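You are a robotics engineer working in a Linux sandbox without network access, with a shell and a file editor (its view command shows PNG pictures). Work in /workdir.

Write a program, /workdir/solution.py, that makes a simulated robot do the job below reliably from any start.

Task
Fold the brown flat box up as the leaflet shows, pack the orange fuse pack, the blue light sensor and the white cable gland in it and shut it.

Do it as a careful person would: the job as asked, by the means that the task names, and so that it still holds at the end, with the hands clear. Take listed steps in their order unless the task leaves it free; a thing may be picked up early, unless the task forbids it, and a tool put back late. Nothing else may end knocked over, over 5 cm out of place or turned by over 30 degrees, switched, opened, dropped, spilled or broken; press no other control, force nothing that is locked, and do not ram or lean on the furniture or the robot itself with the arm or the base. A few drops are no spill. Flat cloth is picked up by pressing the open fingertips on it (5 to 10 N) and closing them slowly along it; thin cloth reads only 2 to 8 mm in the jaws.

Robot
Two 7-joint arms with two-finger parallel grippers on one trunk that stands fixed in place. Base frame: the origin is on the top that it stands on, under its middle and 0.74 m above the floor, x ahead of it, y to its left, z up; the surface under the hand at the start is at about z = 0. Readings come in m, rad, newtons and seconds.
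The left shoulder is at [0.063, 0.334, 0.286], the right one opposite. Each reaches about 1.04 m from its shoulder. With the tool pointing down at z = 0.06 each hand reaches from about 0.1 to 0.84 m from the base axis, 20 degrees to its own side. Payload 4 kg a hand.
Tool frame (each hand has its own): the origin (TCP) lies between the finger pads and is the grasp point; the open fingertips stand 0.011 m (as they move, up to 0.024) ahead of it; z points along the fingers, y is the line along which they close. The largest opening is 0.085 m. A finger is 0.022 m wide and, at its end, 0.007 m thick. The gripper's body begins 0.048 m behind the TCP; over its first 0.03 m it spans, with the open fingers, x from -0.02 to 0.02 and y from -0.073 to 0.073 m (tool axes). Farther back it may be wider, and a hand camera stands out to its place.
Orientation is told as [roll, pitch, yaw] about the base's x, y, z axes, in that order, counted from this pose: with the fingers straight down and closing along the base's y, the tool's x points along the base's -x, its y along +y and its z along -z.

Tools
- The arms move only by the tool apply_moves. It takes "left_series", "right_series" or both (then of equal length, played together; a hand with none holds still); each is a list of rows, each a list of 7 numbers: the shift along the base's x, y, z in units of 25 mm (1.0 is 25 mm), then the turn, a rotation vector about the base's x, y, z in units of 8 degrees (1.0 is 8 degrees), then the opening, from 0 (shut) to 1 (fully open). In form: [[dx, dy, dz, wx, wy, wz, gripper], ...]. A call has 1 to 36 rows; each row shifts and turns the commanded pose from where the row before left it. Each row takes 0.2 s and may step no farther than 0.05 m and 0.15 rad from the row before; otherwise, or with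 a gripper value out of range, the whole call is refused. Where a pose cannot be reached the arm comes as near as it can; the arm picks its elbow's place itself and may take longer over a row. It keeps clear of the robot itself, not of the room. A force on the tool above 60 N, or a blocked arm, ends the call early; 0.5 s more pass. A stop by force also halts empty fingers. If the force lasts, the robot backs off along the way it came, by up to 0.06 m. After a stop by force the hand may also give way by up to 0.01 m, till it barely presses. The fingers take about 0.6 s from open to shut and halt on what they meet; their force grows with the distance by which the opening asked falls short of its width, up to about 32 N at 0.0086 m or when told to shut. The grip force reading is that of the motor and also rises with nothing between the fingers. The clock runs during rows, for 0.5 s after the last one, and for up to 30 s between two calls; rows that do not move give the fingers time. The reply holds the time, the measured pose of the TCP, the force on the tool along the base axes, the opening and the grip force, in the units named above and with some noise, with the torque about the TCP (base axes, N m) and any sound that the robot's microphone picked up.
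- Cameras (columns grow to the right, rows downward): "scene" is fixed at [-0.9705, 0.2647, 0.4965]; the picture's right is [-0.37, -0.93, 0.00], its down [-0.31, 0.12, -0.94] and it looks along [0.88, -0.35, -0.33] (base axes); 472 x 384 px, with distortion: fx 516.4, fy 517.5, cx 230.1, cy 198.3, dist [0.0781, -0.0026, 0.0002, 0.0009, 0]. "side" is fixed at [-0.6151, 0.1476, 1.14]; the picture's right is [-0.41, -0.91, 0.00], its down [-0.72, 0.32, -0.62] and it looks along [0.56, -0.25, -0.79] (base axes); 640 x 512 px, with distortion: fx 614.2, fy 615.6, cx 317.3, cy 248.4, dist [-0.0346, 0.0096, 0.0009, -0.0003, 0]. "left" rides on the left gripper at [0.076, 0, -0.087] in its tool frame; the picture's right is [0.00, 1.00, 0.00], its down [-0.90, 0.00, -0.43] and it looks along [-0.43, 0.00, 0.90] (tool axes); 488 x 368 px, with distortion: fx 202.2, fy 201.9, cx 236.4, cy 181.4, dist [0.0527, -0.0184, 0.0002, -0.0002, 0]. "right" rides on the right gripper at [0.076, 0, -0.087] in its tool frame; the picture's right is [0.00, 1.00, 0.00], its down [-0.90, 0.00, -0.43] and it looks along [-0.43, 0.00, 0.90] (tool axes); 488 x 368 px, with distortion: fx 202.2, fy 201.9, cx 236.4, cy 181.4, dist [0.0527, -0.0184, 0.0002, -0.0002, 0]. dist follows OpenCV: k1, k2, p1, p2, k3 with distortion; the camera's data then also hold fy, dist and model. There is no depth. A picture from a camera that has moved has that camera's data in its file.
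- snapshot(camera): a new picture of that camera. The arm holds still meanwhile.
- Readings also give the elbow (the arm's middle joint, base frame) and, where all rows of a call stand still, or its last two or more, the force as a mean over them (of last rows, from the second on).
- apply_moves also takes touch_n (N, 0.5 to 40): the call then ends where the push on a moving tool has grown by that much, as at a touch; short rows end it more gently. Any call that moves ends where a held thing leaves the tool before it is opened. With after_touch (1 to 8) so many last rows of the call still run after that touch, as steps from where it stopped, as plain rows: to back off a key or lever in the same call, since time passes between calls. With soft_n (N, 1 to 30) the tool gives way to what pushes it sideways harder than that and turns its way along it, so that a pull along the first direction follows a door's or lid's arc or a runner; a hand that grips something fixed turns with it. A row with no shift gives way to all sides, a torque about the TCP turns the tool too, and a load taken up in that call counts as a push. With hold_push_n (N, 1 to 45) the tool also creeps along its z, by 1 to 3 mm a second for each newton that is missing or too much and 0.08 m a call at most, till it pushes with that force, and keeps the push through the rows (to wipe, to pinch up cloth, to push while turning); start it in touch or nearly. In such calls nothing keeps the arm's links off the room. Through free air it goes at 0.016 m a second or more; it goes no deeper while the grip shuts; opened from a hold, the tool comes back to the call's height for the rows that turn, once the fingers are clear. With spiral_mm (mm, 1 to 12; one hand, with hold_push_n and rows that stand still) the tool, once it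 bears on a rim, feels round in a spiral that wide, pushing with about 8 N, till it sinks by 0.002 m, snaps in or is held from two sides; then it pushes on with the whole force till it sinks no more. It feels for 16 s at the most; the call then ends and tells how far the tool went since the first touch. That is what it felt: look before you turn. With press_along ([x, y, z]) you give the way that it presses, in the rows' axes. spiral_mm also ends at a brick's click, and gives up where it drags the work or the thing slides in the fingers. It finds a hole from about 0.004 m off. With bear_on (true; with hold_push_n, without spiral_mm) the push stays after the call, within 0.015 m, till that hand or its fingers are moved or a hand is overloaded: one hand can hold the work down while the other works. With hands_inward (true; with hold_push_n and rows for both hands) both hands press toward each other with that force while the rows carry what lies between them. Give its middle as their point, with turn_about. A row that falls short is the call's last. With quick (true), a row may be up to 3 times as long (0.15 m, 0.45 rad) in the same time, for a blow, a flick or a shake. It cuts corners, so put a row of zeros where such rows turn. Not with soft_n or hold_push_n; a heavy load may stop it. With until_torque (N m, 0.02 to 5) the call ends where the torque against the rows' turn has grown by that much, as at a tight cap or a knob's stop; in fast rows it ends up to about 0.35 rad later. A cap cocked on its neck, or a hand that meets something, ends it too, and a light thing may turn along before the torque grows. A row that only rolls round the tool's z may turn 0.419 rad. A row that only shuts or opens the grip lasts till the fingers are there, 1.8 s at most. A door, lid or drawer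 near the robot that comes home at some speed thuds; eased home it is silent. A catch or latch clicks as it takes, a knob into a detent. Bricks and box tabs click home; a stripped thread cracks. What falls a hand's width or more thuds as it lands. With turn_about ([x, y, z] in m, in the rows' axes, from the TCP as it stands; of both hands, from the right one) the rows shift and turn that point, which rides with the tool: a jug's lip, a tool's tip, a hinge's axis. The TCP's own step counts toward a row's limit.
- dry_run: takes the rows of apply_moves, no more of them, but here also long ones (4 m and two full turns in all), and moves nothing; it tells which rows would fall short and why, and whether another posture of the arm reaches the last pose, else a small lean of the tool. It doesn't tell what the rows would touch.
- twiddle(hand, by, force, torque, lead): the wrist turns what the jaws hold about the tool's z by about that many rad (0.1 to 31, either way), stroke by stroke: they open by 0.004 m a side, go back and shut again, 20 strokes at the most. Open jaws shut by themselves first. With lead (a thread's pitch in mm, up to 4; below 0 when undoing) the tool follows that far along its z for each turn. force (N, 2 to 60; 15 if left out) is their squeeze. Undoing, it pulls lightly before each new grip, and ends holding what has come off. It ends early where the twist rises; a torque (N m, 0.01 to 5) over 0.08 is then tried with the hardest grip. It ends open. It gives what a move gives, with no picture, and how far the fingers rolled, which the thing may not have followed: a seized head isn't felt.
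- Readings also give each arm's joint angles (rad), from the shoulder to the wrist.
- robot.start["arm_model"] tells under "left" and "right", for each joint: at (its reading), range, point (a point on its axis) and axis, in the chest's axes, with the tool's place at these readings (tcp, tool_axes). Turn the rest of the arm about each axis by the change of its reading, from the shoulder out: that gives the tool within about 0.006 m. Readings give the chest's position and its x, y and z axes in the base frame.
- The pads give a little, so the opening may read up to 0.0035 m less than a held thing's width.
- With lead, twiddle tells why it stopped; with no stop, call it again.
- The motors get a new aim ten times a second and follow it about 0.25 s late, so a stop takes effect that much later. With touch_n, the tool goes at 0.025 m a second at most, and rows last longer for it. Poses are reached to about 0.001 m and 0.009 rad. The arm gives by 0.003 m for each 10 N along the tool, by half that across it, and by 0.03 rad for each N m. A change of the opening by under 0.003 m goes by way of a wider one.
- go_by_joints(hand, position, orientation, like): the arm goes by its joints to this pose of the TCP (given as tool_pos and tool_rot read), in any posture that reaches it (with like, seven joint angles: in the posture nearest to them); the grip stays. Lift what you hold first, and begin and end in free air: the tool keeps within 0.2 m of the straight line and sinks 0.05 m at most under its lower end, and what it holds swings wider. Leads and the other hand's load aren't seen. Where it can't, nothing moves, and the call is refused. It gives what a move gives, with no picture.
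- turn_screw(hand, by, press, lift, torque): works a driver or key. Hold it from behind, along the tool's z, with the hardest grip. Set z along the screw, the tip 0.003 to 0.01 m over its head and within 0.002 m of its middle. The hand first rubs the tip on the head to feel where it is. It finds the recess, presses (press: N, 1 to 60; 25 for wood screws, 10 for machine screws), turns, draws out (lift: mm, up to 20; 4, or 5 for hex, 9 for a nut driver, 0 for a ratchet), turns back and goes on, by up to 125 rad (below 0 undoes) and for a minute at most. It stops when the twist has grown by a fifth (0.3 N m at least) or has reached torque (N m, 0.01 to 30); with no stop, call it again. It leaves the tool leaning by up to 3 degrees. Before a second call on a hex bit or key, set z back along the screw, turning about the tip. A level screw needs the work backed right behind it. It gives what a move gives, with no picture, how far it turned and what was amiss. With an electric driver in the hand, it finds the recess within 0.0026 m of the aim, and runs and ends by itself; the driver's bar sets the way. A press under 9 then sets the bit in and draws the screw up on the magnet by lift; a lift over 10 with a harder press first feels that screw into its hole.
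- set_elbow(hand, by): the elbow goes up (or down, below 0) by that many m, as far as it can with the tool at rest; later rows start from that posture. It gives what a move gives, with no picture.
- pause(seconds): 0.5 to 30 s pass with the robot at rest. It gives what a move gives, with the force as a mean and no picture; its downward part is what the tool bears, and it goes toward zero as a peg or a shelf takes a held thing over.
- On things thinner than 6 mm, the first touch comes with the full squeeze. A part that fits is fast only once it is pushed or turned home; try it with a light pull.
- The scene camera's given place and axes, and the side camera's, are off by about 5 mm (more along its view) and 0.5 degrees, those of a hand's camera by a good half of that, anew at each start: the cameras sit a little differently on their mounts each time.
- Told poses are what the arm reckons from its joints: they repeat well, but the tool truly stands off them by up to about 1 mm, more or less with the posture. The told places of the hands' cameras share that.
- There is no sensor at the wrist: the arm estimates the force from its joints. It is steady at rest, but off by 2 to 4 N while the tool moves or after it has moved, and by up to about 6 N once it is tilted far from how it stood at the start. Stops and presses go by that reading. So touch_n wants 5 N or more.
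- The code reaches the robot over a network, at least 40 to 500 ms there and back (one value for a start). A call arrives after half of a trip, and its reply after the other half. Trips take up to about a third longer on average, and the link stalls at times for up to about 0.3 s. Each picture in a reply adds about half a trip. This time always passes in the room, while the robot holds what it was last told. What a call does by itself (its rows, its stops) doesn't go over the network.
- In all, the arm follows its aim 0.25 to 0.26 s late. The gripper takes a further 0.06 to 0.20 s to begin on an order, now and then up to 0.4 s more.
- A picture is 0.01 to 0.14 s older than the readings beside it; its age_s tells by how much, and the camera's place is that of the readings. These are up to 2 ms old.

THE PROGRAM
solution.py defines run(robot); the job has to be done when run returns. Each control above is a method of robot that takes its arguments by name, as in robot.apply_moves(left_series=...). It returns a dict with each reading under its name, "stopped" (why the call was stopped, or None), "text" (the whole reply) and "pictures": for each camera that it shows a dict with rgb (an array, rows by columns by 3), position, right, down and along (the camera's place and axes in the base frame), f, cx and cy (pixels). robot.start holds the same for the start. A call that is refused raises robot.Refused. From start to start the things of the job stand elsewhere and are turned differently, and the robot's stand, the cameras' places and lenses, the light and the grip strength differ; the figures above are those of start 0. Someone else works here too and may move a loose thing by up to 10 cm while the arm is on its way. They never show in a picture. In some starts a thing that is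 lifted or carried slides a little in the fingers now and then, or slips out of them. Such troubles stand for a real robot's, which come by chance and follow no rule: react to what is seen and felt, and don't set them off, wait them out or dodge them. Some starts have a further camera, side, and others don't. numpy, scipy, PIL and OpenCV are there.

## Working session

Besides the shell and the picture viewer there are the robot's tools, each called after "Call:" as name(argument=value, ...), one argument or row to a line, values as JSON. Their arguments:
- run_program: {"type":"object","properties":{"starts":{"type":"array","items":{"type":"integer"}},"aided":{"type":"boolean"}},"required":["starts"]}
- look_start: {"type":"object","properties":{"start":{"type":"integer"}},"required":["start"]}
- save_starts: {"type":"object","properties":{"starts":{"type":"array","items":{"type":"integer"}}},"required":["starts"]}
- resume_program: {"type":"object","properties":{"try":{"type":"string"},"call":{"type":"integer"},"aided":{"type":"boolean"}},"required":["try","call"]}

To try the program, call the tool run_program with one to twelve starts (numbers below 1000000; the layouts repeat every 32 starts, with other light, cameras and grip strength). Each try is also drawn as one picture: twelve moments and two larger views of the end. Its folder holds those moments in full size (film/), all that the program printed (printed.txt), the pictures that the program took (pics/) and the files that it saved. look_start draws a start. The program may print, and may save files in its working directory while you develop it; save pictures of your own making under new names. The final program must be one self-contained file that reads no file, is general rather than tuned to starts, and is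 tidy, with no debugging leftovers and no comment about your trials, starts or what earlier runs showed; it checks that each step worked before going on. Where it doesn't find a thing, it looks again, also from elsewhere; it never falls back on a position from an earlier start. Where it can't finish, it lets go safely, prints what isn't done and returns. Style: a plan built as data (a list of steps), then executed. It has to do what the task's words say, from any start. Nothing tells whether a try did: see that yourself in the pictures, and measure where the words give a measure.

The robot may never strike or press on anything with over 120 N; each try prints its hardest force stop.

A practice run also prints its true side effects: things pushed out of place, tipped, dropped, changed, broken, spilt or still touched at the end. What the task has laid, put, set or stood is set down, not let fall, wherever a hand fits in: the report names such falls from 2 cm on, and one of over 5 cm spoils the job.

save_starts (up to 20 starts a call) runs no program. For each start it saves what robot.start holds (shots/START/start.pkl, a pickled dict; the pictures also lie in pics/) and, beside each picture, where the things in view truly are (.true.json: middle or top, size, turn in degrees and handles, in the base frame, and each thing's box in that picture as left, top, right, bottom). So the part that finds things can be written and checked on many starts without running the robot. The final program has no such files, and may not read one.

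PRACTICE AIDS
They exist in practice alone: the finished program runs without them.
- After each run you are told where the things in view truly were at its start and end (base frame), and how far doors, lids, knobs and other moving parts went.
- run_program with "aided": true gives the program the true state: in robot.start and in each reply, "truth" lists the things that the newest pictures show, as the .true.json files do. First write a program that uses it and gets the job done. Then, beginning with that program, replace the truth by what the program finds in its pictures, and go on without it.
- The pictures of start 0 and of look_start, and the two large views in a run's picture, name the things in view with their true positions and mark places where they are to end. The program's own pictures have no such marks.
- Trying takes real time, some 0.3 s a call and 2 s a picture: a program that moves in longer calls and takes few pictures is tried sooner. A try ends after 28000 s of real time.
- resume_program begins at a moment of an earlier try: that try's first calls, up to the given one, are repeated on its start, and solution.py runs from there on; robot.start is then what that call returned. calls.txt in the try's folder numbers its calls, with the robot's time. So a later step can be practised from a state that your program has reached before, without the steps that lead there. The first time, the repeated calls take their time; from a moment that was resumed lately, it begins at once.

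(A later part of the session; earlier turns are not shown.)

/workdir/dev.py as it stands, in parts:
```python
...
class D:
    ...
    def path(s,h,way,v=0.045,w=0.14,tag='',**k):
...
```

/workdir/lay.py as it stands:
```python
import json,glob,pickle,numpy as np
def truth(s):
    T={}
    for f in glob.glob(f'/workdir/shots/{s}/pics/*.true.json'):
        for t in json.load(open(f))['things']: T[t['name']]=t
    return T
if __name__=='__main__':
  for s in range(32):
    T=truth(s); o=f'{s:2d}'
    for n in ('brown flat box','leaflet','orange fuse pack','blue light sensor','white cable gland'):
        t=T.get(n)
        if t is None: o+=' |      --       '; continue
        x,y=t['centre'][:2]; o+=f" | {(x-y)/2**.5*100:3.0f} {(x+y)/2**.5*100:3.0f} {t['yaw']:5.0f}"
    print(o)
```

```bash
cd /workdir; cat stages.py
```

```text
from mech import *
sin=lambda a:np.sin(np.radians(a)); cos=lambda a:np.cos(np.radians(a))
def sides(d):
    R={'left':Rx(lean(-Y,25),-X),'right':Rx(lean(Y,15),-X)}
    pts={'left':(11,0,0),'right':(-11,0,0)}; sg={'left':1,'right':-1}
    low={'left':7*sin(25),'right':7*sin(15)}
    P=lambda h,r,z: at(d,(sg[h]*(96.5+r),0,z+low[h]),R[h],0,pts[h])
    S=lambda tag,*rz,v=0.004: both(d,tag,{h:[P(h,*a) for a in rz] for h in R},('LS','RS'),pts,v=v)
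    d.go('right',d.pose('right')[0]+[0.0,-0.2,0.05])
    for h in ('right','left'): enter(d,h,[P(h,58,8),P(h,-20,35)])
    S('down',(58,60),(58,6),v=0.04); d.snap('left',0)
    F0={h:d.force(h) for h in R}; dp=12
    S('low',(58,-2),(51.5-dp,-2),v=0.005)
    for i in range(3):
        F=np.mean([sg[h]*(d.B.T@(d.force(h)-F0[h]))[0] for h in R])
        if F>25: break
        dp=min(24,dp*27/max(F,8)); S('sq',(51.5-dp,-2))
    A=lambda th: (51.5*cos(th)-dp*cos(max(0,th-10)),51.5*sin(th)-2-11*sin(max(0,th-10)))
    S('lift',*[A(t) for t in range(5,40,5)],v=0.003)
    wait(d,2,'LS','RS')
    S('rel',(44,27),(60,30),v=0.01)
    S('again',(60,1),(44,1),v=0.008)
    B=lambda th: (51.5*cos(th)-6,1+51.5*(sin(th)-sin(15))-max(0,th-45)/45*9)
    for h in ('left','right'):
        T=lambda tag,*rz: both(d,tag,{g:[P(g,*a) if g==h else tuple(d.cmd[g]) for a in rz] for g in R},('LS','RS'),pts,v=0.005)
        T('45',B(25),B(35),B(45)); T('90',B(60),B(75),B(90)); T('135',(-16,28),(-26,22))
    wait(d,5,'LS','RS')
    S('rel',(0,35),(25,35),(25,90),v=0.02); d.snap('side',0); d.boxframe()
def hold(d,h,p,u,F=16,tilt=30):
    u=np.array([*u,0.]);u/=np.linalg.norm(u)
    R=Rx(lean(-u,tilt),u)
    hw=[at(d,(*p,z),R) for z in (80,18,0)]
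    enter(d,h,hw,0.05); d.path(h,hw[:2]); F0=d.force(h); d.path(h,hw[2:],v=0.005)
    press(d,h,(0,0,F),F0,n=3,tol=4)
def unhold(d,h):
    d.go(h,d.pose(h)[0]+[0,0,0.002],v=0.01); d.go(h,d.cmd[h][0]+[0,0,0.1])
def ear(d,h,sx,u,v,tilt,cam,out=6):
    R=rot(Y,sx*out)@Rx(lean(-v*Y,tilt),cam*X)
    key=('R' if sx>0 else 'L')+('B' if u>0 else 'F'); ks=(key,key[0]+'S')
    P=lambda ps,r=42,z=14: at(d,(sx*(97-r*sin(ps)),u*(78+r*cos(ps)),z),R)
    enter(d,h,[P(-45),P(120)])
    d.path(h,[P(-45,z=90)]); d.snap(h,0); d.path(h,[P(-45)])
    st(d,h,'45',[P(a) for a in (-20,0,25)],ks,v=0.008)
    st(d,h,'90',[P(a) for a in (45,70)],ks,v=0.008)
    st(d,h,'135',[P(a) for a in (90,105,120,130)],ks,v=0.008); wait(d,5,*ks)
    st(d,h,'rel',[P(100),P(70),P(45),P(45,z=90)],ks,v=0.02)
def ears(d):
    d.path('left',[at(d,(60,220,130),Rx(lean(-Y,30),-X))])
    hold(d,'right',(-10,-35),(0,-1)); ear(d,'left',1,1,1,25,-1)
def ears2(d):
    unhold(d,'right')
    d.path('right',[at(d,(-100,-200,120),Rx(lean(Y,30),-Y))])
    hold(d,'left',(30,35),(0.5,1),tilt=35)
    earlean(d,'right',-1,1); ear(d,'right',-1,-1,-1,15,-1); ear(d,'right',1,-1,-1,15,-1)
    d.snap('side',0); d.snap('right',0); print(d.n,ang(d))

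def two(d,A,B):
    """pose from the inner tip corners of the inner (A) and outer (B) finger in the y-z plane"""
    A=np.array([0,*A],float);B=np.array([0,*B],float);w=np.linalg.norm(A-B);y=(A-B)/w
    z=np.array([0,y[2],-y[1]])
    return at(d,(A+B)/2,Rx(z,-X),w)
def front1(d,h='right'):
    ks=('fw','wt','iw','LF','RF','LS','RS')
    R=Rx(-Z,-Y); pt=(-11,0,0)
    P=lambda y,z: at(d,(0,y,z),R,0,pt)
    enter(d,h,[P(-200,0),P(-70,80)])
    d.path(h,[P(-197,60),P(-197,6)]); d.snap(h,0)
    S=lambda tag,*yz,v=0.004: st(d,h,tag,[P(*a) for a in yz],ks,pt,v=v)
    S('low',(-197,-2),(-182,-2))
    def C(q,k=0.55,dr=0):
        a=np.cumsum([q,k*q,k*q*0.9]); L=np.array([51,6.8,48.6-dr])
        return -81.6-L@cos(a),L@sin(a)
    for q in (6,12,18,24):
        y,z=C(q); S(f'q{q}',(y+6*cos(2*q-10),z-2-3*sin(2*q)),v=0.003)
    wait(d,3,*ks); S('rel',(y-15,z),(-200,z),v=0.01)

def earlean(d,h,sx,u):
    R=rot(Y,sx*18)@Rx(lean(u*Y,27),-u*Y)
    key=('R' if sx>0 else 'L')+('B' if u>0 else 'F'); ks=(key,key[0]+'S')
    P=lambda ps,r=52,z=16: at(d,(sx*(97-r*sin(ps)),u*(78+r*cos(ps)),z),R)
    enter(d,h,[P(-35),P(120)])
    d.path(h,[P(-35,z=90)]); d.snap(h,0); d.path(h,[P(-35)])
    st(d,h,'20',[P(a) for a in (-15,5)],ks,v=0.008)
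    st(d,h,'45',[P(25,z=24)],ks,v=0.008)
    st(d,h,'90',[P(a,50,34) for a in (45,65)],ks,v=0.008)
    st(d,h,'135',[P(a,46,36) for a in (90,105,120)],ks,v=0.008); wait(d,5,*ks)
    st(d,h,'rel',[P(90,48,36),P(60,50,36),P(45,52,36),P(45,z=90)],ks,v=0.02)

def BT(d,y,z,tau,w,cam=-1):
    """outer finger's inner tip corner at (y,z), hand leaning outward by tau, opening w"""
    c=np.array([0,y+w/2*cos(tau),z+w/2*sin(tau)])
    return at(d,c,Rx(lean(Y,tau),cam*X),w)
def AB(d,A,B,cam=-1):
    e=np.subtract(A,B); return BT(d,*B,np.degrees(np.arctan2(e[1],e[0])),np.hypot(*e),cam)
KF=('fw','wt','iw','LF','RF','LS','RS')
def front2(d,h='right'):
    pt=(-11,0,0)
    P=lambda y,z,t=0: at(d,(0,y,z),Rx(lean(Y,t),-Y),0,pt)
    S=lambda tag,*yz,v=0.004: st(d,h,tag,[P(*a) for a in yz],KF,pt,v=v)
    S('more',(-152,68)); S('more',(-140,75)); S('more',(-128,78)); wait(d,4,*KF)
    S('rel',(-150,72),(-200,72),v=0.01); d.snap('side',0)
    S('tilt',(-200,30,45),(-190,17,45),v=0.02)
    S('in',(-145,17,45),v=0.008)
    C=lambda a,r: (-81.6-r*cos(a),1.5+r*sin(a),45)
    S('25',C(17,59),C(27,57)); S('45',C(36,55),C(47,52)); S('70',C(60,48),C(72,45)); S('92',C(82,43),C(92,42))
    wait(d,5,*KF); d.snap('side',0)
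    S('rel',C(70,45),(-160,45,45),(-190,90,35),v=0.01)
def front3(d,h='right',cam=-1):
    S=lambda tag,*w,v=0.006: st(d,h,tag,w,KF,v=v)
    T=lambda *a: BT(d,*a,cam)
    enter(d,h,[T(-170,36,35,35),T(-84,45,35,35),T(-83,17,0,10)],0.06)
    d.path(h,[T(-170,36,35,35)]); d.snap(h,0); d.snap('side',0)
    S('in',T(-140,37,35,35))
    S('in',T(-120,40,35,35))
    S('over',T(-100,43,35,35))
    S('over',T(-84,45,35,35)); d.snap('side',0); d.snap('left',0)
    A=lambda ph,r=35: (-74.8+r*sin(ph)-1.5*cos(ph),52.5+r*cos(ph)+1.5*sin(ph))
    S('90',AB(d,A(90),(-84,35),cam))
    S('112',AB(d,A(112),(-84,29),cam)); d.snap('side',0); d.snap('left',0)
    S('135',AB(d,A(135),(-84,22),cam))
    S('160',AB(d,A(160),(-84,18),cam))
    S('180',AB(d,A(180),(-83,17.5),cam))
    S('pinch',T(-80,17.5,0,3)); wait(d,2,*KF); d.snap('side',0); d.snap('left',0)
    S('rel',T(-92,17.5,0,28),T(-92,80,0,28),v=0.02); d.snap('side',0); d.snap('right',0)
def K(fw,ph,r,k=None):
    """outer face of the inner wall, r from its hinge"""
    a=np.array([fw,fw+min(90,ph*(0.6 if ph<120 else 0.6-0.1*(ph-120)/60)),fw+ph]); L=np.array([51,6.8,r])
    return -81.6-L@cos(a)-1.5*sin(a[2]),1.5+L@sin(a)-1.5*cos(a[2])
def front2b(d,h='right'):
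    pt=(-11,0,0)
    P=lambda y,z,t=0: at(d,(0,y,z),Rx(lean(Y,t),-Y),0,pt)
    S=lambda tag,*yz,v=0.004: st(d,h,tag,[P(*a) for a in yz],KF,pt,v=v)
    S('in',(*K(10,25,22),45),v=0.008)
    for a in ((25,28,45),(40,32,40),(55,37,32),(70,42,24),(82,46,17),(92,50,10)): S(str(a),(*K(*a[:2],22),a[2]))
    wait(d,5,*KF); d.snap('side',0)
    S('rel',(*K(70,40,24),10),(*K(45,20,28),10),(-190,110,10),v=0.01)
def front3b(d,h='right',cam=-1,r=38):
    S=lambda tag,*w,v=0.006: st(d,h,tag,w,KF,v=v)
    T=lambda *a: BT(d,*a,cam)
    O=lambda A,t=42,w=45: T(A[0]-(w+7)*cos(t),A[1]-(w+7)*sin(t),t,w)
    enter(d,h,[O((-150,80)),O(K(88,60,r)),T(-83,17,0,10)],0.06)
    d.path(h,[O((-150,80))]); d.snap(h,0); d.snap('side',0)
    for a in ((55,28),(75,40),(88,60)): S(str(a),O(K(*a,r)))
    d.snap('side',0); d.snap('left',0)
    for ph,zb in ((90,35),(112,29),(135,22),(150,19),(165,17),(180,15)):
        S(str(ph),AB(d,K(90,ph,r),(-84,zb),cam))
        if ph==112: d.snap('side',0); d.snap('left',0)
    S('pinch',T(-80,15,0,3)); wait(d,2,*KF); d.snap('side',0); d.snap('left',0)
    S('rel',T(-92,15,0,28),T(-92,80,0,28),v=0.02); d.snap('side',0); d.snap('right',0)
def front3c(d,h='right',cam=-1,r=35,f=84):
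    S=lambda tag,*w,v=0.006: st(d,h,tag,w,KF,v=v)
    T=lambda *a: BT(d,*a,cam)
    O=lambda A,t=42,w=45: T(A[0]-(w+7)*cos(t),A[1]-(w+7)*sin(t),t,w)
    Bf=lambda f,rb: (-81.6-rb*cos(f)-1.5,1.5+rb*sin(f))
    for a in ((55,28),(68,42),(78,62)): S(str(a),O(K(*a,r)))
    F0=d.force(h)
    for f_,ph,rb in ((f,80,42),(f,95,38),(f,110,33),(f+1,125,28),(f+2,140,23),(f+4,160,19),(90,180,17)):
        S(str(ph),AB(d,K(f_,ph,r),Bf(f_,rb),cam))
        if np.linalg.norm(d.force(h)-F0)>32: d.snap('side',0); return
    S('pinch',T(-80,17,0,3)); wait(d,2,*KF); d.snap('side',0); d.snap('left',0)
    S('rel',T(-92,17,0,28),T(-92,80,0,28),v=0.02); d.snap('side',0); d.snap('right',0)
def curl(d,h='right',r=33):
    pt=(-11,0,0)
    P=lambda y,z,t=0: at(d,(0,y,z),Rx(lean(Y,t),-Y),0,pt)
    S=lambda tag,*yz,v=0.004: st(d,h,tag,[P(*a) for a in yz],KF,pt,v=v)
    S('in',(*K(10,25,r),45),v=0.008)
    for a in ((25,45,35),(35,70,20),(38,100,5),(36,120,0),(32,138,0)): S(str(a),(*K(*a[:2],r),a[2]))
    wait(d,5,*KF); d.snap('side',0)
    S('rel',(*K(32,100,r),0),(*K(25,70,r+5),0),(-175,85,0),(-180,110,0),v=0.01)
def front4(d,h='right',cam=-1,r=40,f=86):
    S=lambda tag,*w,v=0.006: st(d,h,tag,w,KF,v=v)
    T=lambda *a: BT(d,*a,cam)
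    Bf=lambda f,rb: (-81.6-rb*cos(f)-1.5*sin(f),1.5+rb*sin(f)-1.5*cos(f))
    enter(d,h,[T(-170,6,35,85),T(-84,45,35,50),T(-83,17,0,10)],0.08)
    d.path(h,[T(-170,30,35,85)]); d.snap(h,0); d.snap('side',0)
    S('low',T(-160,7,35,85),T(-130,7,35,85))
    for a in (25,40,55,70,80,f): S(str(a),T(*Bf(a,44),35,85))
    d.snap('side',0); d.snap(h,0)
    F0=d.force(h)
    for f_,ph,rb in ((f,70,44),(f,85,42),(f,100,38),(f,112,33),(f,125,28),(f+1,140,23),(f+2,160,19),(90,180,17)):
        S(str(ph),AB(d,K(f_,ph,r),Bf(f_,rb),cam))
        if np.linalg.norm(d.force(h)-F0)>32: d.snap('side',0); return
    S('pinch',T(-80,17,0,3)); wait(d,2,*KF); d.snap('side',0); d.snap('left',0)
    S('rel',T(-92,17,0,28),T(-92,80,0,28),v=0.02); d.snap('side',0); d.snap('right',0)
def roll(d,h='right',cam=-1,r=40,f=88,give=4):
    S=lambda tag,*w,v=0.006: st(d,h,tag,w,KF,v=v)
    T=lambda *a: BT(d,*a,cam)
    Bf=lambda f,rb: (-81.6-rb*cos(f)-1.5*sin(f)+give,1.5+rb*sin(f)-1.5*cos(f))
    F0=d.force(h)
    for f_,ph,rb in ((f,66,44),(f,80,42),(f,92,39),(f,105,35),(f,118,31),(f,130,27),(f,145,22),(f,160,19),(90,175,17)):
        S(str(ph),AB(d,K(f_,ph,r),Bf(f_,rb),cam))
        if np.linalg.norm(d.force(h)-F0)>40: d.snap('side',0); return
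    S('pinch',T(-78,16,0,0)); wait(d,2,*KF); print(d.last['right_gripper_width']); d.snap('side',0)
    S('rel',T(-92,16,0,28),T(-92,80,0,28),v=0.02); d.snap('side',0); d.snap('right',0)
def roll2(d,h='right',cam=-1,r=42,f=90,give=4):
    def S(tag,*w,v=0.006): st(d,h,tag,w,KF,v=v); print('      w',d.last[h+'_gripper_width'],d.last[h+'_grip_force'],d.last[h+'_joint angles'][3])
    T=lambda *a: BT(d,*a,cam)
    F0=d.force(h)
    for ph,zb in ((62,46),(80,42),(95,38),(110,32),(125,24),(140,16)):
        S(str(ph),AB(d,K(f,ph,r),(-83+give,zb),cam))
        if np.linalg.norm(d.force(h)-F0)>40: d.snap('side',0); return
    S('down',T(-81,7,0,36))
    for w in (28,20,12,0): S(f'pinch{w}',T(-81+(2 if w==0 else 0),7,0,w))
    wait(d,2,*KF); d.snap('side',0)
    S('rel',T(-92,7,0,28));S('up',T(-92,80,0,28),v=0.02); d.snap('side',0); d.snap('right',0)
def wings(d,y=200,top=135,hold=5):
    R={'left':Rx(lean(-Y,20),-X),'right':Rx(lean(Y,25),-X)}
    pts={'left':(11,0,0),'right':(-11,0,0)}; sg={'left':1,'right':-1}
    low={'left':7*sin(20),'right':7*sin(25)}; L=43.8; ks=('LW','RW','lid','bw')
    P=lambda h,r,z: at(d,(sg[h]*(92.2+r),y,z+low[h]),R[h],0,pts[h])
    S=lambda tag,*rz,v=0.004: both(d,tag,{h:[P(h,*a) for a in rz] for h in R},ks,pts,v=v)
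    for h in ('right','left'): enter(d,h,[P(h,L+7,8),P(h,-20,35)])
    S('down',(L+7,60),(L+7,6),v=0.04); d.snap('left',0); d.snap('side',0)
    F0={h:d.force(h) for h in R}; dp=10
    S('low',(L+7,-2),(L-dp,-2),v=0.005)
    for i in range(3):
        F=np.mean([sg[h]*(d.B.T@(d.force(h)-F0[h]))[0] for h in R])
        if F>23: break
        dp=min(24,dp*25/max(F,8)); S('sq',(L-dp,-2))
    A=lambda th: (L*cos(th)-dp*cos(max(0,th-10)),L*sin(th)-2-11*sin(max(0,th-10)))
    S('lift',*[A(t) for t in range(5,25,5)],v=0.003)
    S('lift',*[A(t) for t in range(25,45,5)],v=0.003)
    wait(d,2,*ks)
    S('rel',(L-8,27),(L+9,30),v=0.01)
    S('again',(L+9,1),(L-6,1),v=0.008)
    B=lambda th: (L*cos(th)-6,1+L*(sin(th)-sin(15))-max(0,th-45)/45*8)
    for h in ('left','right'):
        T=lambda tag,*rz: both(d,tag,{g:[P(g,*a) if g==h else tuple(d.cmd[g]) for a in rz] for g in R},ks,pts,v=0.005)
        T('45',B(25),B(35),B(45)); T('90',B(60),B(75),B(90)); T('120',(-14,23)); T('135',(-22,18)); T('150',(-28,13))
    wait(d,hold,*ks)
    S('rel',(0,30),(25,30),(25,90),v=0.02); d.snap('side',0); d.boxframe()
KL=('LW','RW','flap','lid','bw')
def wings2(d,y=215,top=140,hold=5):
    R={'left':Rx(lean(-Y,20),-X),'right':Rx(lean(Y,25),-X)}
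    pts={'left':(11,0,0),'right':(-11,0,0)}; sg={'left':1,'right':-1}
    low={'left':7*sin(20),'right':7*sin(25)}; L=43.8; ks=KL
    P=lambda h,r,z: at(d,(sg[h]*(92.2+r),y,z+low[h]),R[h],0,pts[h])
    S=lambda tag,*rz,v=0.004: both(d,tag,{h:[P(h,*a) for a in rz] for h in R},ks,pts,v=v)
    S('again',(L+9,1),(L-6,1),v=0.008)
    B=lambda th: (L*cos(th)-6,1+L*(sin(th)-sin(15))-max(0,th-45)/45*8)
    C=lambda th,r=30: (r*cos(th)-3,r*sin(th)+1)
    for h in ('left','right'):
        T=lambda tag,*rz,v=0.005: both(d,tag,{g:[P(g,*a) if g==h else tuple(d.cmd[g]) for a in rz] for g in R},ks,pts,v=v)
        T('45',B(25),B(35),B(45)); T('90',B(60),B(75),B(90)); T('top',C(115),C(top)); wait(d,hold,*ks)
        T('rel',C(115),C(90),(14,28),v=0.01)
        if h=='left': T('stop',(14,2),(-3,2),v=0.01)
    S('rel',(25,30),(25,90),v=0.02); d.snap('side',0); d.boxframe()
def flap(d,top=165):
    L=43.8; ks=KL; h='left'
    R=Rx(lean(-X,10),-X)@rot(Z,0)
    G=lambda z,w: at(d,(0,-78,z),Rx(-Z,-X),w)
    d.path('right',[at(d,(-110,60,120),Rx(lean(Y,15),-X)),G(100,35),G(25,35)]); d.path('right',[G(24,0)]); d.path('right',[G(20,0)])
    R=Rx(-Z,Y); pt=(-11,0,0)
    P=lambda r,z: at(d,(0,285.2+r,z),R,0,pt)
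    enter(d,h,[P(L+7,8),P(-30,20)],0.12)
    S=lambda tag,*rz,v=0.004: st(d,h,tag,[P(*a) for a in rz],ks,pt,v=v)
    S('down',(L+7,60),(L+7,6),v=0.04); d.snap('left',0); d.snap('side',0)
    F0=d.force(h); dp=12
    S('low',(L+7,-2),(L-dp,-2),v=0.005)
    for i in range(3):
        F=(d.B.T@(d.force(h)-F0))[1]
        if F>21: break
        dp=min(34,dp*24/max(F,8)); S('sq',(L-dp,-2))
    A=lambda th: (L*cos(th)-dp*cos(max(0,th-10)),L*sin(th)-2-11*sin(max(0,th-10)))
    S('lift',*[A(t) for t in range(5,25,5)],v=0.003)
    S('lift',*[A(t) for t in range(25,45,5)],v=0.003)
    wait(d,2,*ks)
    S('rel',(L-8,27),(L+9,30),v=0.01)
    S('again',(L+9,1),(L-8,1),v=0.008)
    B=lambda th: (L*cos(th)-8,1+L*(sin(th)-sin(15))-max(0,th-45)/45*8)
    C=lambda th,r=30: (r*cos(th)-3,r*sin(th)+1)
    S('45',B(25),B(35),B(45)); S('90',B(60),B(75),B(90)); S('140',C(115),C(140)); S('top',(-36,12),(-38,7)); wait(d,5,*ks)
    S('rel',C(140),C(115),C(90),(14,28),v=0.01); d.snap('side',0); d.snap('left',0)
def CH(b,l,r=153,off=1.5):
    """outer face of the lid, r from its hinge"""
    return 81.6+51*cos(b)+r*cos(b+l)+off*sin(b+l),1.5+51*sin(b)+r*sin(b+l)-off*cos(b+l)
def raise1(d,h='left'):
    ks=KL+('LB','RB'); pt=(-11,0,0)
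    P=lambda y,z,t=0: at(d,(0,y,z),Rx(lean(-Y,t),Y),0,pt)
    S=lambda tag,*yz,v=0.006: st(d,h,tag,[P(*a) for a in yz],ks,pt,v=v)
    S('low',(295,-2),(276,-2))
    E=lambda a: (CH(a,a)[0]-11,CH(a,a)[1]-5)
    S('5',E(2),E(5)); S('10',E(8),E(11)); S('18',E(15),E(19))
    d.snap('side',0)
    S('under',(*CH(25,20,125),25),(*CH(30,25,90),35),v=0.01)
    S('50',(*CH(50,15,50),35),v=0.01); S('70',(*CH(70,8,20),35),v=0.01); S('90',(*CH(85,3,-3),35),(*CH(96,0,-5),35),v=0.01)
    wait(d,5,*ks); d.snap('side',0)
    S('rel',(*CH(60,0,0),35),(*CH(40,0,10),35),v=0.01); d.snap('side',0); print(ang(d))
def trayroll(d,h='right',top=92,shift=60):
    ks=KL+('LB','RB')
    d.go('left',d.cmd['left'][0]+[0,0,0.05]); d.path('left',[at(d,(250,500,330),Rx(-Z,Y))])
    G=lambda z,w: at(d,(0,-78,z),Rx(-Z,-X),w)
    d.path(h,[G(22,25)]); d.snap('side',0); d.boxframe(); d.path(h,[G(22,25),G(14,25)]); d.path(h,[G(14,0)])
    p0,R0_,_=d.cmd[h]; c=d.W([0,0.0816,0.0015]); ax=d.B@X
    def P(th,dz=0):
        Q=rot(ax,-th); return c+Q@(p0-c)+d.B@np.array([shift*min(1,th/40),-140*min(1,th/40),dz])/1000,Q@R0_,0.
    for a in ((5,10,15),(20,30),(40,50),(60,70),(80,top)):
        st(d,h,f'roll{a[-1]}',[P(t,-2) for t in a],ks,v=0.02); print('    ',d.last[h+'_gripper_width'],d.last[h+'_torque'],d.last[h+'_joint angles'])
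    wait(d,5,*ks); d.snap('side',0)
    st(d,h,'back',[P(t,1) for t in (80,60,40,30,20,10,0)],ks,v=0.03); d.snap('side',0); print(ang(d))

def close1(d,h='left'):
    ks=KL+('LB','RB'); pt=(-11,0,0)
    P=lambda y,z,t=0: at(d,(0,y,z),Rx(lean(-Y,t),Y),0,pt)
    S=lambda tag,*yz,v=0.008: st(d,h,tag,[P(*a) for a in yz],ks,pt,v=v)
    enter(d,h,[P(330,110,35),P(200,110,35),P(20,120,20)],0.1)
    S('down',(330,110,35),(230,100,35),v=0.04)
    S('70',(*CH(60,0,60),35),(*CH(70,0,60),35)); S('85',(*CH(80,5,60),35)); S('95',(*CH(90,10,60),35)); S('110',(*CH(90,22,60),35))
    d.snap('side',0)
def close2(d,h='left'):
    ks=KL+('LB','RB')
    P=lambda y,z,t=0,x=30: at(d,(x,y,z),rot(Y,28)@Rx(lean(-Y,t),X),0)
    S=lambda tag,*yz,v=0.012: st(d,h,tag,[P(*a) for a in yz],ks,v=v)
    C=lambda a,r: (81.6+r*cos(a),r*sin(a))
    enter(d,h,[P(300,100,35),P(200,110,35),P(20,120,0)],0.1)
    S('down',(300,100,35),(255,105,35),v=0.04)
    S('45',(*C(40,192),35),(*C(48,190),35)); S('60',(*C(60,185),30)); S('75',(*C(75,175),25)); S('90',(*C(90,165),15)); S('100',(*C(100,160),5)); 
    d.snap('side',0)
    S('108',(*C(108,155),0))
    G=lambda z,w: at(d,(0,-78,z),Rx(-Z,-X),w)
    d.path('right',[G(15,25)]); st(d,'right','away',[G(60,25),at(d,(-30,-160,90),Rx(-Z,-X),25)],ks)
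    for a,r in ((116,150),(124,146),(132,142),(140,138),(146,136),(152,134),(157,132)): S(str(a),(*C(a,r),0))
    d.snap('side',0); d.snap('right',0)
    S('up',(*C(157,132),0),(*C(140,140),0),(*C(120,180),0)); wait(d,3,*ks); d.snap('side',0); print(ang(d))
def close3(d,h='left'):
    ks=KL+('LB','RB')
    G=lambda z,w: at(d,(0,-78,z),Rx(-Z,-X),w)
    d.go('right',d.cmd['right'][0]+d.B@[0,0.09,0]); d.snap('side',0); d.boxframe()
    P=lambda y,z,t=0,x=0: at(d,(x,y,z),rot(Y,28)@Rx(lean(-Y,t),X),0)
    S=lambda tag,*yz,v=0.012: st(d,h,tag,[P(*a) for a in yz],ks,v=v)
    C=lambda a,r: (81.6+r*cos(a),r*sin(a))
    enter(d,h,[P(290,100,25),P(200,110,25),P(20,120,25)],0.1)
    S('down',(290,100,25),(255,105,25),v=0.04)
    S('90',(*C(40,192),25),(*C(48,190),25),(*C(60,185),25),(*C(75,180),25),(*C(90,175),25)); S('100',(*C(100,172),25)); 
    S('108',(*C(108,168),25)); d.snap('side',0)
    d.path('right',[G(15,25)]); st(d,'right','away',[G(60,25),at(d,(-30,-200,90),Rx(-Z,-X),25)],ks)
    for a,r in ((116,163),(124,157),(132,151),(140,144),(146,139),(152,134),(157,130)): S(str(a),(*C(a,r),25))
    d.snap('side',0); d.snap('right',0)
    S('up',(*C(157,132),25),(*C(140,140),25),(*C(120,180),25)); wait(d,3,*ks); d.snap('side',0); print(ang(d))
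def close4(d,h='left'):
    ks=KL+('LB','RB')
    G=lambda z,w: at(d,(0,-78,z),Rx(-Z,-X),w)
    P=lambda y,z,t=0,x=0: at(d,(x,y,z),rot(Y,28)@Rx(lean(-Y,t),X),0)
    S=lambda tag,*yz,v=0.012: st(d,h,tag,[P(*a) for a in yz],ks,v=v)
    C=lambda a,r: (81.6+r*cos(a),r*sin(a))
    Q=lambda y,z: at(d,(0,y,z),Rx(lean(Y,25),-Y),85,(-11,0,0))
    d.path('right',[G(15,25)]); st(d,'right','stop',[G(75,25),Q(-110,80),Q(-100,38),Q(-84,38)],ks)
    S('90',(*C(40,192),25),(*C(48,190),25),(*C(60,185),25),(*C(75,180),25),(*C(90,175),25)); S('100',(*C(100,172),25)); 
    S('108',(*C(108,168),25))
    for a,r in ((116,163),(124,157),(132,151),(140,144),(146,139),(152,134),(157,130)): 
        S(str(a),(*C(a,r),25))
        if a==140: d.snap('right',0)
    d.snap('side',0); d.snap('right',0); wait(d,3,*ks)
    S('up',(*C(155,132),25));S('up',(*C(140,140),25),(*C(120,180),25)); wait(d,3,*ks); d.snap('right',0); print(ang(d))
def wings3(d,y=215,hold=4):
    R={'left':Rx(lean(-Y,20),-X),'right':Rx(lean(Y,25),-X)}
    pts={'left':(11,0,0),'right':(-11,0,0)}; sg={'left':1,'right':-1}
    low={'left':7*sin(20),'right':7*sin(25)}; L=43.8; ks=KL
    P=lambda h,r,z: at(d,(sg[h]*(92.2+r),y,z+low[h]),R[h],0,pts[h])
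    S=lambda tag,*rz,v=0.004: both(d,tag,{h:[P(h,*a) for a in rz] for h in R},ks,pts,v=v)
    S('again',(L+9,1),(L-6,1),v=0.008)
    B=lambda th: (L*cos(th)-6,1+L*(sin(th)-sin(15))-max(0,th-45)/45*8)
    C=lambda th,r=30: (r*cos(th)-3,r*sin(th)+1)
    for h in ('left','right'):
        T=lambda tag,*rz,v=0.005: both(d,tag,{g:[P(g,*a) if g==h else tuple(d.cmd[g]) for a in rz] for g in R},ks,pts,v=v)
        T('top',B(25),B(35),B(45),B(60),B(75),B(90),C(115),C(140),(-35,9),v=0.007); wait(d,hold,*ks)
        T('rel',C(140),C(115),C(90),(14,28),v=0.01)
        if h=='left': T('stop',(14,2),(-3,2),v=0.01)
    S('rel',(25,30),(25,90),v=0.02); d.snap('side',0); d.boxframe()
def flap2(d):
    L=43.8; ks=KL; h='left'
    R=Rx(-Z,Y); pt=(-11,0,0)
    P=lambda r,z: at(d,(0,285.2+r,z),R,0,pt)
    enter(d,h,[P(L+7,8),P(-30,20)],0.12)
    hold(d,'right',(0,195),(0,-1),F=30,tilt=30)
    S=lambda tag,*rz,v=0.004: st(d,h,tag,[P(*a) for a in rz],ks,pt,v=v)
    S('down',(L+7,60),(L+7,6),v=0.04); d.snap('left',0); d.boxframe()
    F0=d.force(h); dp=10
    S('low',(L+7,-2),(L-dp,-2),v=0.005)
    for i in range(3):
        F=(d.B.T@(d.force(h)-F0))[1]
        if F>15: break
        dp=min(30,dp*18/max(F,8)); S('sq',(L-dp,-2))
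    A=lambda th: (L*cos(th)-dp*cos(max(0,th-10)),L*sin(th)-2-11*sin(max(0,th-10)))
    S('lift',*[A(t) for t in range(5,25,5)],v=0.003)
    S('lift',*[A(t) for t in range(25,45,5)],v=0.003)
    wait(d,2,*ks)
    S('rel',(L-8,27),(L+9,30),v=0.01)
    S('again',(L+9,1),(L-8,1),v=0.008)
    B=lambda th: (L*cos(th)-8,1+L*(sin(th)-sin(15))-max(0,th-45)/45*8)
    C=lambda th,r=30: (r*cos(th)-3,r*sin(th)+1)
    S('45',B(25),B(35),B(45)); S('90',B(60),B(75),B(90)); S('140',C(115),C(140)); S('top',(-36,12),(-38,6)); wait(d,5,*ks)
    S('rel',C(140),C(115),C(90),(14,28),v=0.01); unhold(d,'right'); d.snap('side',0); d.boxframe()
    d.path('right',[at(d,(0,-78,100),Rx(lean(Y,15),-Y)),at(d,(0,-78,100),Rx(-Z,-X),25)])
def close5(d,h='left'):
    ks=KL+('LB','RB')
    G=lambda z,w: at(d,(0,-78,z),Rx(-Z,-X),w)
    d.go('right',d.cmd['right'][0]+d.B@[0,0.09,0]); d.snap('side',0); d.boxframe()
    P=lambda y,z,t=0,x=0: at(d,(x,y,z),rot(Y,28)@Rx(lean(-Y,t),X),0)
    S=lambda tag,*yz,v=0.012: st(d,h,tag,[P(*a) for a in yz],ks,v=v)
    C=lambda a,r: (81.6+r*cos(a),r*sin(a))
    enter(d,h,[P(290,100,25),P(200,110,25),P(20,120,25)],0.1)
    S('down',(290,100,25),(255,105,25),v=0.04)
    Q=lambda y,z: at(d,(0,y,z),Rx(lean(Y,25),-Y),85,(-11,0,0))
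    d.path('right',[G(15,25)]); st(d,'right','stop',[G(75,25),Q(-110,80),Q(-100,38),Q(-84,38)],ks)
    S('90',(*C(40,192),25),(*C(48,190),25),(*C(60,185),25),(*C(75,180),25),(*C(90,175),25)); S('108',(*C(100,172),25),(*C(108,168),25))
    F0=d.force(h)
    for a,r in ((116,163),(120,160),(124,157),(132,151),(140,144),(146,139),(152,134),(157,130)): 
        S(str(a),(*C(a,r),25))
        if np.linalg.norm(d.force(h)-F0)>15: break
    d.snap('side',0); d.snap('right',0); wait(d,3,*ks)
    S('up',(*C(a-2,r+2),25));S('up',(*C(a-12,r+10),25),(*C(110,180),25)); wait(d,3,*ks); d.snap('right',0); print(ang(d))
def longhold(d,h='left'):
    ks=KL
    P=lambda y,z,t=25,x=0: at(d,(x,y,z),rot(Y,28)@Rx(lean(-Y,t),X),0)
    S=lambda tag,*yz,v=0.012: st(d,h,tag,[P(*a) for a in yz],ks,v=v)
    S('press',(-38,38),v=0.004)
    for i in range(3): wait(d,30,*ks)
    S('up',(-38,58));S('up',(-30,90),(20,170),(150,230)); wait(d,3,*ks); wait(d,20,*ks)
def flap3(d,top=115):
    L=43.8; ks=KL; h='left'
    R=Rx(-Z,Y); pt=(-11,0,0)
    P=lambda r,z: at(d,(0,285.2+r,z),R,0,pt)
    S=lambda tag,*rz,v=0.004: st(d,h,tag,[P(*a) for a in rz],ks,pt,v=v)
    B=lambda th: (L*cos(th)-8,1+L*(sin(th)-sin(15))-max(0,th-45)/45*8)
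    C=lambda th,r=30: (r*cos(th)-3,r*sin(th)+1)
    S('top',B(25),B(35),B(45),B(60),B(75),B(90),C(top)); wait(d,4,*ks)
    S('rel',C(90),(14,28),(30,28),v=0.01); unhold(d,'right'); d.snap('side',0); d.boxframe()
    d.path('right',[at(d,(0,-78,100),Rx(lean(Y,15),-Y)),at(d,(0,-78,100),Rx(-Z,-X),25)])
def close6(d,h='left'):
    ks=KL
    G=lambda z,w: at(d,(0,-78,z),Rx(-Z,-X),w)
    d.go('right',d.cmd['right'][0]+d.B@[0,0.09,0]); d.snap('side',0); d.boxframe()
    P=lambda y,z,t=25,x=0: at(d,(x,y,z),rot(Y,28)@Rx(lean(-Y,t),X),0)
    S=lambda tag,*yz,v=0.012: st(d,h,tag,[P(*a) for a in yz],ks,v=v)
    C=lambda a,r: (81.6+r*cos(a),r*sin(a))
    enter(d,h,[P(290,100,25),P(200,110,25),P(20,120,25)],0.1)
    S('down',(290,100,25),(255,105,25),v=0.04)
    Q=lambda y,z: at(d,(0,y,z),Rx(lean(Y,30),-Y),85,(-11,0,0))
    d.path('right',[G(15,25)]); st(d,'right','stop',[G(75,25),Q(-110,80),Q(-100,38),Q(-84,38)],ks)
    S('45',C(40,192),C(48,190),C(60,185),C(75,180),C(90,175),C(100,172),C(108,168),C(116,163),C(120,160))
    S('62',C(124,157),C(132,151)); tuck(d)
def tuck(d,h='left'):
    ks=KL
    P=lambda y,z,t=25,x=0: at(d,(x,y,z),rot(Y,28)@Rx(lean(-Y,t),X),0)
    S=lambda tag,*yz,v=0.008: st(d,h,tag,[P(*a) for a in yz],ks,v=v)
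    Q=lambda y,z: at(d,(0,y,z),Rx(lean(Y,30),-Y),85,(-11,0,0))
    T=lambda tag,*yz,v=0.008: st(d,'right',tag,[Q(*a) for a in yz],ks,(-11,0,0),v=v)
    T('guide',(-95,45),(-95,67),(-62,67)); d.snap('right',0)
    S('68',(-24,101)); S('73',(-28,91)); S('78',(-31,81)); d.snap('right',0)
    T('out',(-100,70)); S('84',(-35,70)); S('92',(-38,50)); wait(d,3,*ks)
    S('up',(-38,60)); S('up',(-30,100)); T('away',(-140,110)); wait(d,3,*ks); d.snap('right',0); d.snap('side',0); wait(d,20,*ks); print(ang(d))
def tuck2(d,h='left'):
    ks=KL
    P=lambda y,z,t=25,x=0: at(d,(x,y,z),rot(Y,28)@Rx(lean(-Y,t),X),0)
    S=lambda tag,*yz,v=0.008: st(d,h,tag,[P(*a) for a in yz],ks,v=v)
    Q=lambda y,z: at(d,(0,y,z),Rx(lean(Y,40),-Y),85,(-11,0,0))
    T=lambda tag,*yz,v=0.008: st(d,'right',tag,[Q(*a) for a in yz],ks,(-11,0,0),v=v)
    T('back',(-125,50),(-125,110),v=0.02); S('69',(-24,99)); d.snap('right',0)
    T('touch',(-88,100),(-76,90)); T('in',(-68,80)); T('in',(-60,75)); d.snap('right',0)
    S('73',(-28,90)); S('78',(-31,81)); d.snap('right',0)
    T('out',(-100,80)); S('84',(-35,70)); S('92',(-38,50)); wait(d,3,*ks)
    S('up',(-38,60)); S('up',(-30,100)); T('away',(-140,110)); wait(d,3,*ks); d.snap('right',0); d.snap('side',0); wait(d,20,*ks); print(ang(d))
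def FR(d,F,Rr):
    e=np.subtract(F,Rr); w=np.hypot(*e); t=np.degrees(np.arctan2(e[1],-e[0]))
    return at(d,(0,*(np.add(F,Rr)/2)),Rx(lean(-Y,t),X),w)
def LP(g,r): return (81.6-r*cos(g)+1.5*sin(g),52.5+r*sin(g)+1.5*cos(g))
def tuck3(d,h='left'):
    ks=KL
    S=lambda tag,*w,v=0.008: st(d,h,tag,w,ks,v=v)
    Q=lambda y,z: at(d,(0,y,z),Rx(lean(Y,40),-Y),85,(-11,0,0))
    T=lambda tag,*yz,v=0.008: st(d,'right',tag,[Q(*a) for a in yz],ks,(-11,0,0),v=v)
    F=LP(30,110); S('open',FR(d,F,np.add(F,(4,-3))),FR(d,F,np.add(F,(57,-40))))
    F=LP(30,62); S('slide',FR(d,F,np.add(F,(62,-42)))); S('back',FR(d,F,(84,38)))
    T('back',(-125,50),(-125,110),v=0.02); S('69',FR(d,LP(22,62),(84,36))); d.snap('right',0); d.snap('side',0)
    T('touch',(-88,100),(-76,90)); T('in',(-68,80)); T('in',(-58,75)); d.snap('right',0)
    S('73',FR(d,LP(16,62),(84,34))); S('78',FR(d,LP(10,62),(84,32))); d.snap('right',0)
    T('out',(-100,80)); S('84',FR(d,LP(4,62),(84,30))); S('92',FR(d,LP(-6,62),(84,28))); wait(d,3,*ks)
    S('up',FR(d,LP(3,62),(88,32))); S('up',FR(d,LP(40,62),(110,70))); T('away',(-140,110)); wait(d,3,*ks); d.snap('right',0); d.snap('side',0); wait(d,20,*ks); print(ang(d))
```

```bash
cd /workdir; python3 lay.py; cat sheet lastlog; ls shots/3 shots/3/pics; cat shots/3/pics/*side.true.json | head -c 5000; ls runs | tail -5; df -h . | tail -1
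```

```text
 0 |  20   1    80 |  21  34   -47 |  64  -1  -142 |  51 -13   -65 |  55  -5   -54
 1 |  44 -13    42 |  52  31   -40 |  72 -15   144 |  66  -6  -157 |  78   5   -26
 2 |  47  -5    41 |  33  26   -38 |  81 -20   135 |  83   7    -9 |  68   5    10
 3 |  43   3    70 |  33  31   -32 |  54 -20   -79 |  74 -12  -159 |  70  -2   -52
 4 |  49  -8    79 |  40  29   -62 |  76 -18   160 |  67   8    75 |  73  -6     7
 5 | -10  12     8 |   1  45   -89 |  17   8  -150 |  11  -9  -140 |  19  -5   -98
 6 |  46  -7    56 |  53  27   -55 |  86  -2  -125 |  76 -13    73 |  74  -0   -26
 7 |  44 -10    59 |  41  22   -50 |  84   9  -178 |  90 -17   -86 |  77   3   -37
 8 |  22   1  -178 |      --        |  -7  18   -92 |   6  23    72 |      --       
 9 |  34  -3    44 |  30  26   -54 |  62 -19  -123 |  67 -10   -99 |  56   0   -42
10 |  47  -7    72 |  29  22   -39 |  74  -8   -48 |  73  10   -65 |  63   8    -9
11 |  44 -10    28 |  28  24   -25 |  81 -18   169 |  71 -12    55 |  62   8    -6
12 |  48  -5    25 |  41  30   -39 |  75 -12    34 |  62  13   -62 |  74   8   -38
13 |  28  -1    44 |  14  26   -38 |  58 -12    84 |  54 -20   -26 |  58   2   -33
14 |  51  -5    43 |  44  28   -39 |  80  -2   122 |  77 -11   -83 |  71  12   -51
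15 |  45  -5    57 |  39  28   -35 |  76  14    48 |  74 -16  -105 |  72  -8   -66
16 |  56  -5    69 |  44  26   -36 |  83   6    68 |  73  15     5 |  74  -9   -41
17 |  45  -6    64 |  46  31   -45 |  82   8  -157 |  74  -4   136 |  65   9    -5
18 |  47  -7    70 |  44  31   -43 |  83 -11   132 |  67   3    19 |  75   8    -1
19 |  38  -2    43 |  22  28   -26 |  65 -11   100 |  62  13   116 |  67   4   -22
20 |  48  -7    18 |  42  29   -59 |  78  -6  -147 |  83   3   -38 |  69  -0   -65
21 |  14  12  -177 |      --        |   1  36   -97 |  -2  46   -70 |  -2  25   142
22 |  28   2  -179 |      --        |   8  20   -15 |  -0  35  -128 |  -3  24   135
23 |  50  -5    59 |  32  24   -47 |  79 -13    29 |  64 -19    59 |  71   7   -48
24 |  45  -5    24 |  49  29   -56 |  73  -7    10 |  85  -4    23 |  78   0   -41
25 |  54   1    49 |  53  28   -44 |  65 -19    94 |  83 -15  -156 |  78   7   -40
26 |  45  -8    24 |  48  33   -49 |  85   7  -156 |  86  -9    29 |  70  10   -15
27 |  55  -3    51 |  42  25   -49 |  82 -16  -172 |  63 -21  -140 |  75   3   -61
28 |  46 -11    59 |  36  25   -35 |  68  13   -12 |  70 -21   126 |  75  -1   -19
29 |  45  -5    59 |  29  31   -35 |  56  21    20 |  69 -19   114 |  72  -0   -25
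30 |  44 -12    50 |  20  24   -51 |  55  13  -124 |  73  -3   174 |  64   0   -37
31 |  29   9   171 |      --        |   5  15    93 |  10  26   137 |  -0  10    66
#!/usr/bin/env python3
import sys,glob,cv2,numpy as np
# sheet [cols] [scale] [pattern] [run]
cols=int(sys.argv[1]); sc=float(sys.argv[2]); pat=sys.argv[3] if len(sys.argv)>3 else '*'
d=sys.argv[4] if len(sys.argv)>4 else sorted(glob.glob('/workdir/runs/*'))[-1]
if not d.startswith('/'): d=glob.glob(f'/workdir/runs/{d}*')[0]
fs=sorted(f for p in pat.split(',') for f in glob.glob(f'{d}/pics/{p}.png') if '/000_' not in f or p.startswith('000'))
ims=[]
for f in fs:
    im=cv2.imread(f); im=cv2.resize(im,(int(488*sc),int(368*sc)),interpolation=cv2.INTER_CUBIC)
    cv2.putText(im,f.split('/')[-1][:-4],(4,16),0,0.55,(0,255,255),1); ims.append(im)
while len(ims)%cols: ims.append(np.zeros_like(ims[0]))
cv2.imwrite('/workdir/pics/s.png',np.vstack([np.hstack(ims[i:i+cols]) for i in range(0,len(ims),cols)])); print(d,len(fs))
#!/bin/bash
d=$(ls -d runs/* | tail -1); echo $d; sed -e "s/'//g; s/right \(side\|front\|back\|lid\)/R\1/g; s/left \(side\|front\|back\|lid\)/L\1/g; s/front ear/fe/g; s/back ear/be/g; s/lid wing/wing/g" $d/log.txt
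shots/3:
pics
start.pkl

shots/3/pics:
000_left.json
000_left.png
000_left.true.json
000_right.json
000_right.png
000_right.true.json
000_scene.json
000_scene.png
000_scene.true.json
000_side.json
000_side.png
000_side.true.json
{"time_s": 0.0, "things": [{"name": "brown flat box", "centre": [0.32, -0.283, 0.002], "size": [0.193, 0.163, 0.003], "yaw": 70.0, "tilt": 0, "foot_top_z": [0.0, 0.003], "box": [313, 243, 389, 284]}, {"name": "orange fuse pack", "centre": [0.241, -0.525, 0.009], "size": [0.062, 0.038, 0.017], "yaw": -79.0, "tilt": 0, "foot_top_z": [0.0, 0.017], "box": [286, 283, 304, 301]}, {"name": "brown flat box inside", "top": [0.318, -0.283, 0.003], "size": [0.166, 0.126], "yaw": 70.0}, {"name": "blue light sensor", "centre": [0.439, -0.61, 0.009], "size": [0.062, 0.037, 0.018], "yaw": -159.0, "tilt": 0, "foot_top_z": [0.0, 0.018], "box": [329, 320, 351, 333]}, {"name": "white cable gland", "centre": [0.485, -0.511, 0.01], "size": [0.038, 0.02, 0.023], "yaw": -52.0, "tilt": 30, "foot_top_z": [-0.005, 0.025], "box": [365, 305, 374, 317]}, {"name": "leaflet", "centre": [0.451, -0.013, 0.133], "size": [0.42, 0.193, 0.265], "yaw": -32.0, "tilt": 0, "foot_top_z": [0.0, 0.265], "box": [361, 152, 478, 271]}, {"name": "brown flat box right side", "centre": [0.361, -0.168, 0.002], "moves": "turns", "axis": [0.94, -0.34, 0.0], "pivot": [0.353, -0.192, 0.002], "now": 0.0, "shut_open": [90.0, 0.0], "box": [356, 238, 399, 261]}, {"name": "brown flat box right back ear", "centre": [0.261, -0.132, 0.002], "handles": [[0.239, -0.129, 0.002]], "moves": "turns", "axis": [0.34, 0.94, 0.0], "pivot": [0.288, -0.141, 0.002], "now": 0.0, "shut_open": [90.0, 0.0], "box": [351, 233, 365, 243]}, {"name": "brown flat box right front ear", "centre": [0.462, -0.205, 0.002], "handles": [[0.482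, -0.216, 0.002]], "moves": "turns", "axis": [-0.34, -0.94, 0.0], "pivot": [0.435, -0.194, 0.002], "now": -0.0, "shut_open": [90.0, 0.0], "box": [389, 256, 410, 268]}, {"name": "brown flat box left front ear", "centre": [0.38, -0.434, 0.002], "handles": [[0.404, -0.432, 0.002]], "moves": "turns", "axis": [-0.34, -0.94, 0.0], "pivot": [0.352, -0.425, 0.002], "now": -0.0, "shut_open": [90.0, 0.0], "box": [336, 284, 360, 298]}, {"name": "brown flat box right lid wing", "centre": [0.158, -0.106, 0.002], "handles": [[0.152, -0.088, 0.002]], "moves": "turns", "axis": [0.94, -0.34, 0.0], "pivot": [0.154, -0.126, 0.002], "now": 0.0, "shut_open": [90.0, 0.0], "box": [316, 220, 330, 229]}, {"name": "brown flat box back wall", "centre": [0.219, -0.247, 0.002], "moves": "turns", "axis": [0.34, 0.94, 0.0], "pivot": [0.243, -0.256, 0.002], "now": -0.0, "shut_open": [90.0, 0.0], "box": [303, 238, 354, 263]}, {"name": "brown flat box left side", "centre": [0.278, -0.398, 0.002], "moves": "turns", "axis": [-0.94, 0.34, 0.0], "pivot": [0.287, -0.374, 0.002], "now": 0.0, "shut_open": [90.0, 0.0], "box": [302, 264, 347, 290]}, {"name": "brown flat box inner wall", "centre": [0.475, -0.339, 0.002], "handles": [[0.491, -0.345, 0.002]], "moves": "turns", "axis": [-0.34, -0.94, 0.0], "pivot": [0.451, -0.33, 0.002], "now": -0.0, "shut_open": [90.0, 0.0], "box": [361, 268, 412, 299]}, {"name": "brown flat box front wall", "centre": [0.421, -0.32, 0.002], "moves": "turns", "axis": [-0.34, -0.94, 0.0], "pivot": [0.397, -0.311, 0.002], "now": -0.0, "shut_open": [90.0, 0.0], "box": [348, 261, 401, 292]}, {"name": "brown flat box wall top", "centre": [0.448, -0.329, 0.002], "moves": "turns", "axis": [-0.34, -0.94, 0.0], "pivot": [0.445, -0.328, 0.002], "now": -0.0, "shut_open": [90.0, 0.0], "box": [360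, 268, 401, 292]}]}043_start14
044_start14
045_start14
046_start14
047_start14
/dev/vda        252G  1.8G   80G   3% /
```

View /workdir/start0/pics/000_side.png

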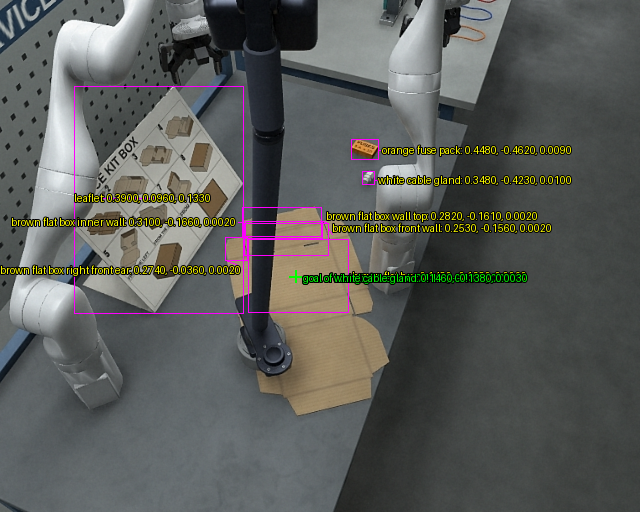

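```bash
cd /workdir; cat tab.py | head -40; python3 - <<'E'
import cv2,numpy as np,os
ims=[]
for s in range(32):
    f=f'shots/{s}/pics/000_side.png'
    if not os.path.exists(f): f=f'shots/{s}/pics/000_scene.png'
    im=cv2.resize(cv2.imread(f),(400,320),interpolation=cv2.INTER_AREA); cv2.putText(im,str(s)+f[-8:-4],(4,20),0,0.7,(0,255,255),2); ims.append(im)
for k in range(2):
    cv2.imwrite(f'pics/all{k}.png',np.vstack([np.hstack(ims[16*k+4*i:16*k+4*i+4]) for i in range(4)]))
E
```

```text
import json,glob,pickle,numpy as np
for s in range(32):
    T={}
    for f in glob.glob(f'shots/{s}/pics/*.true.json'):
        for t in json.load(open(f))['things']: T[t['name']]=t
    d=pickle.load(open(f'shots/{s}/start.pkl','rb'))
    b=T.get('brown flat box'); i=T.get('brown flat box inside')
    print(s,list(d['pictures']),'L',d['left_tool_pos'],'R',d['right_tool_pos'], d['chest position'])
    for n,t in T.items():
        print('    ',n,{k:v for k,v in t.items() if k in('centre','top','size','yaw','pivot','axis','handles')}) if (s<4 or 'box ' not in n or 'inside' in n) else None
```

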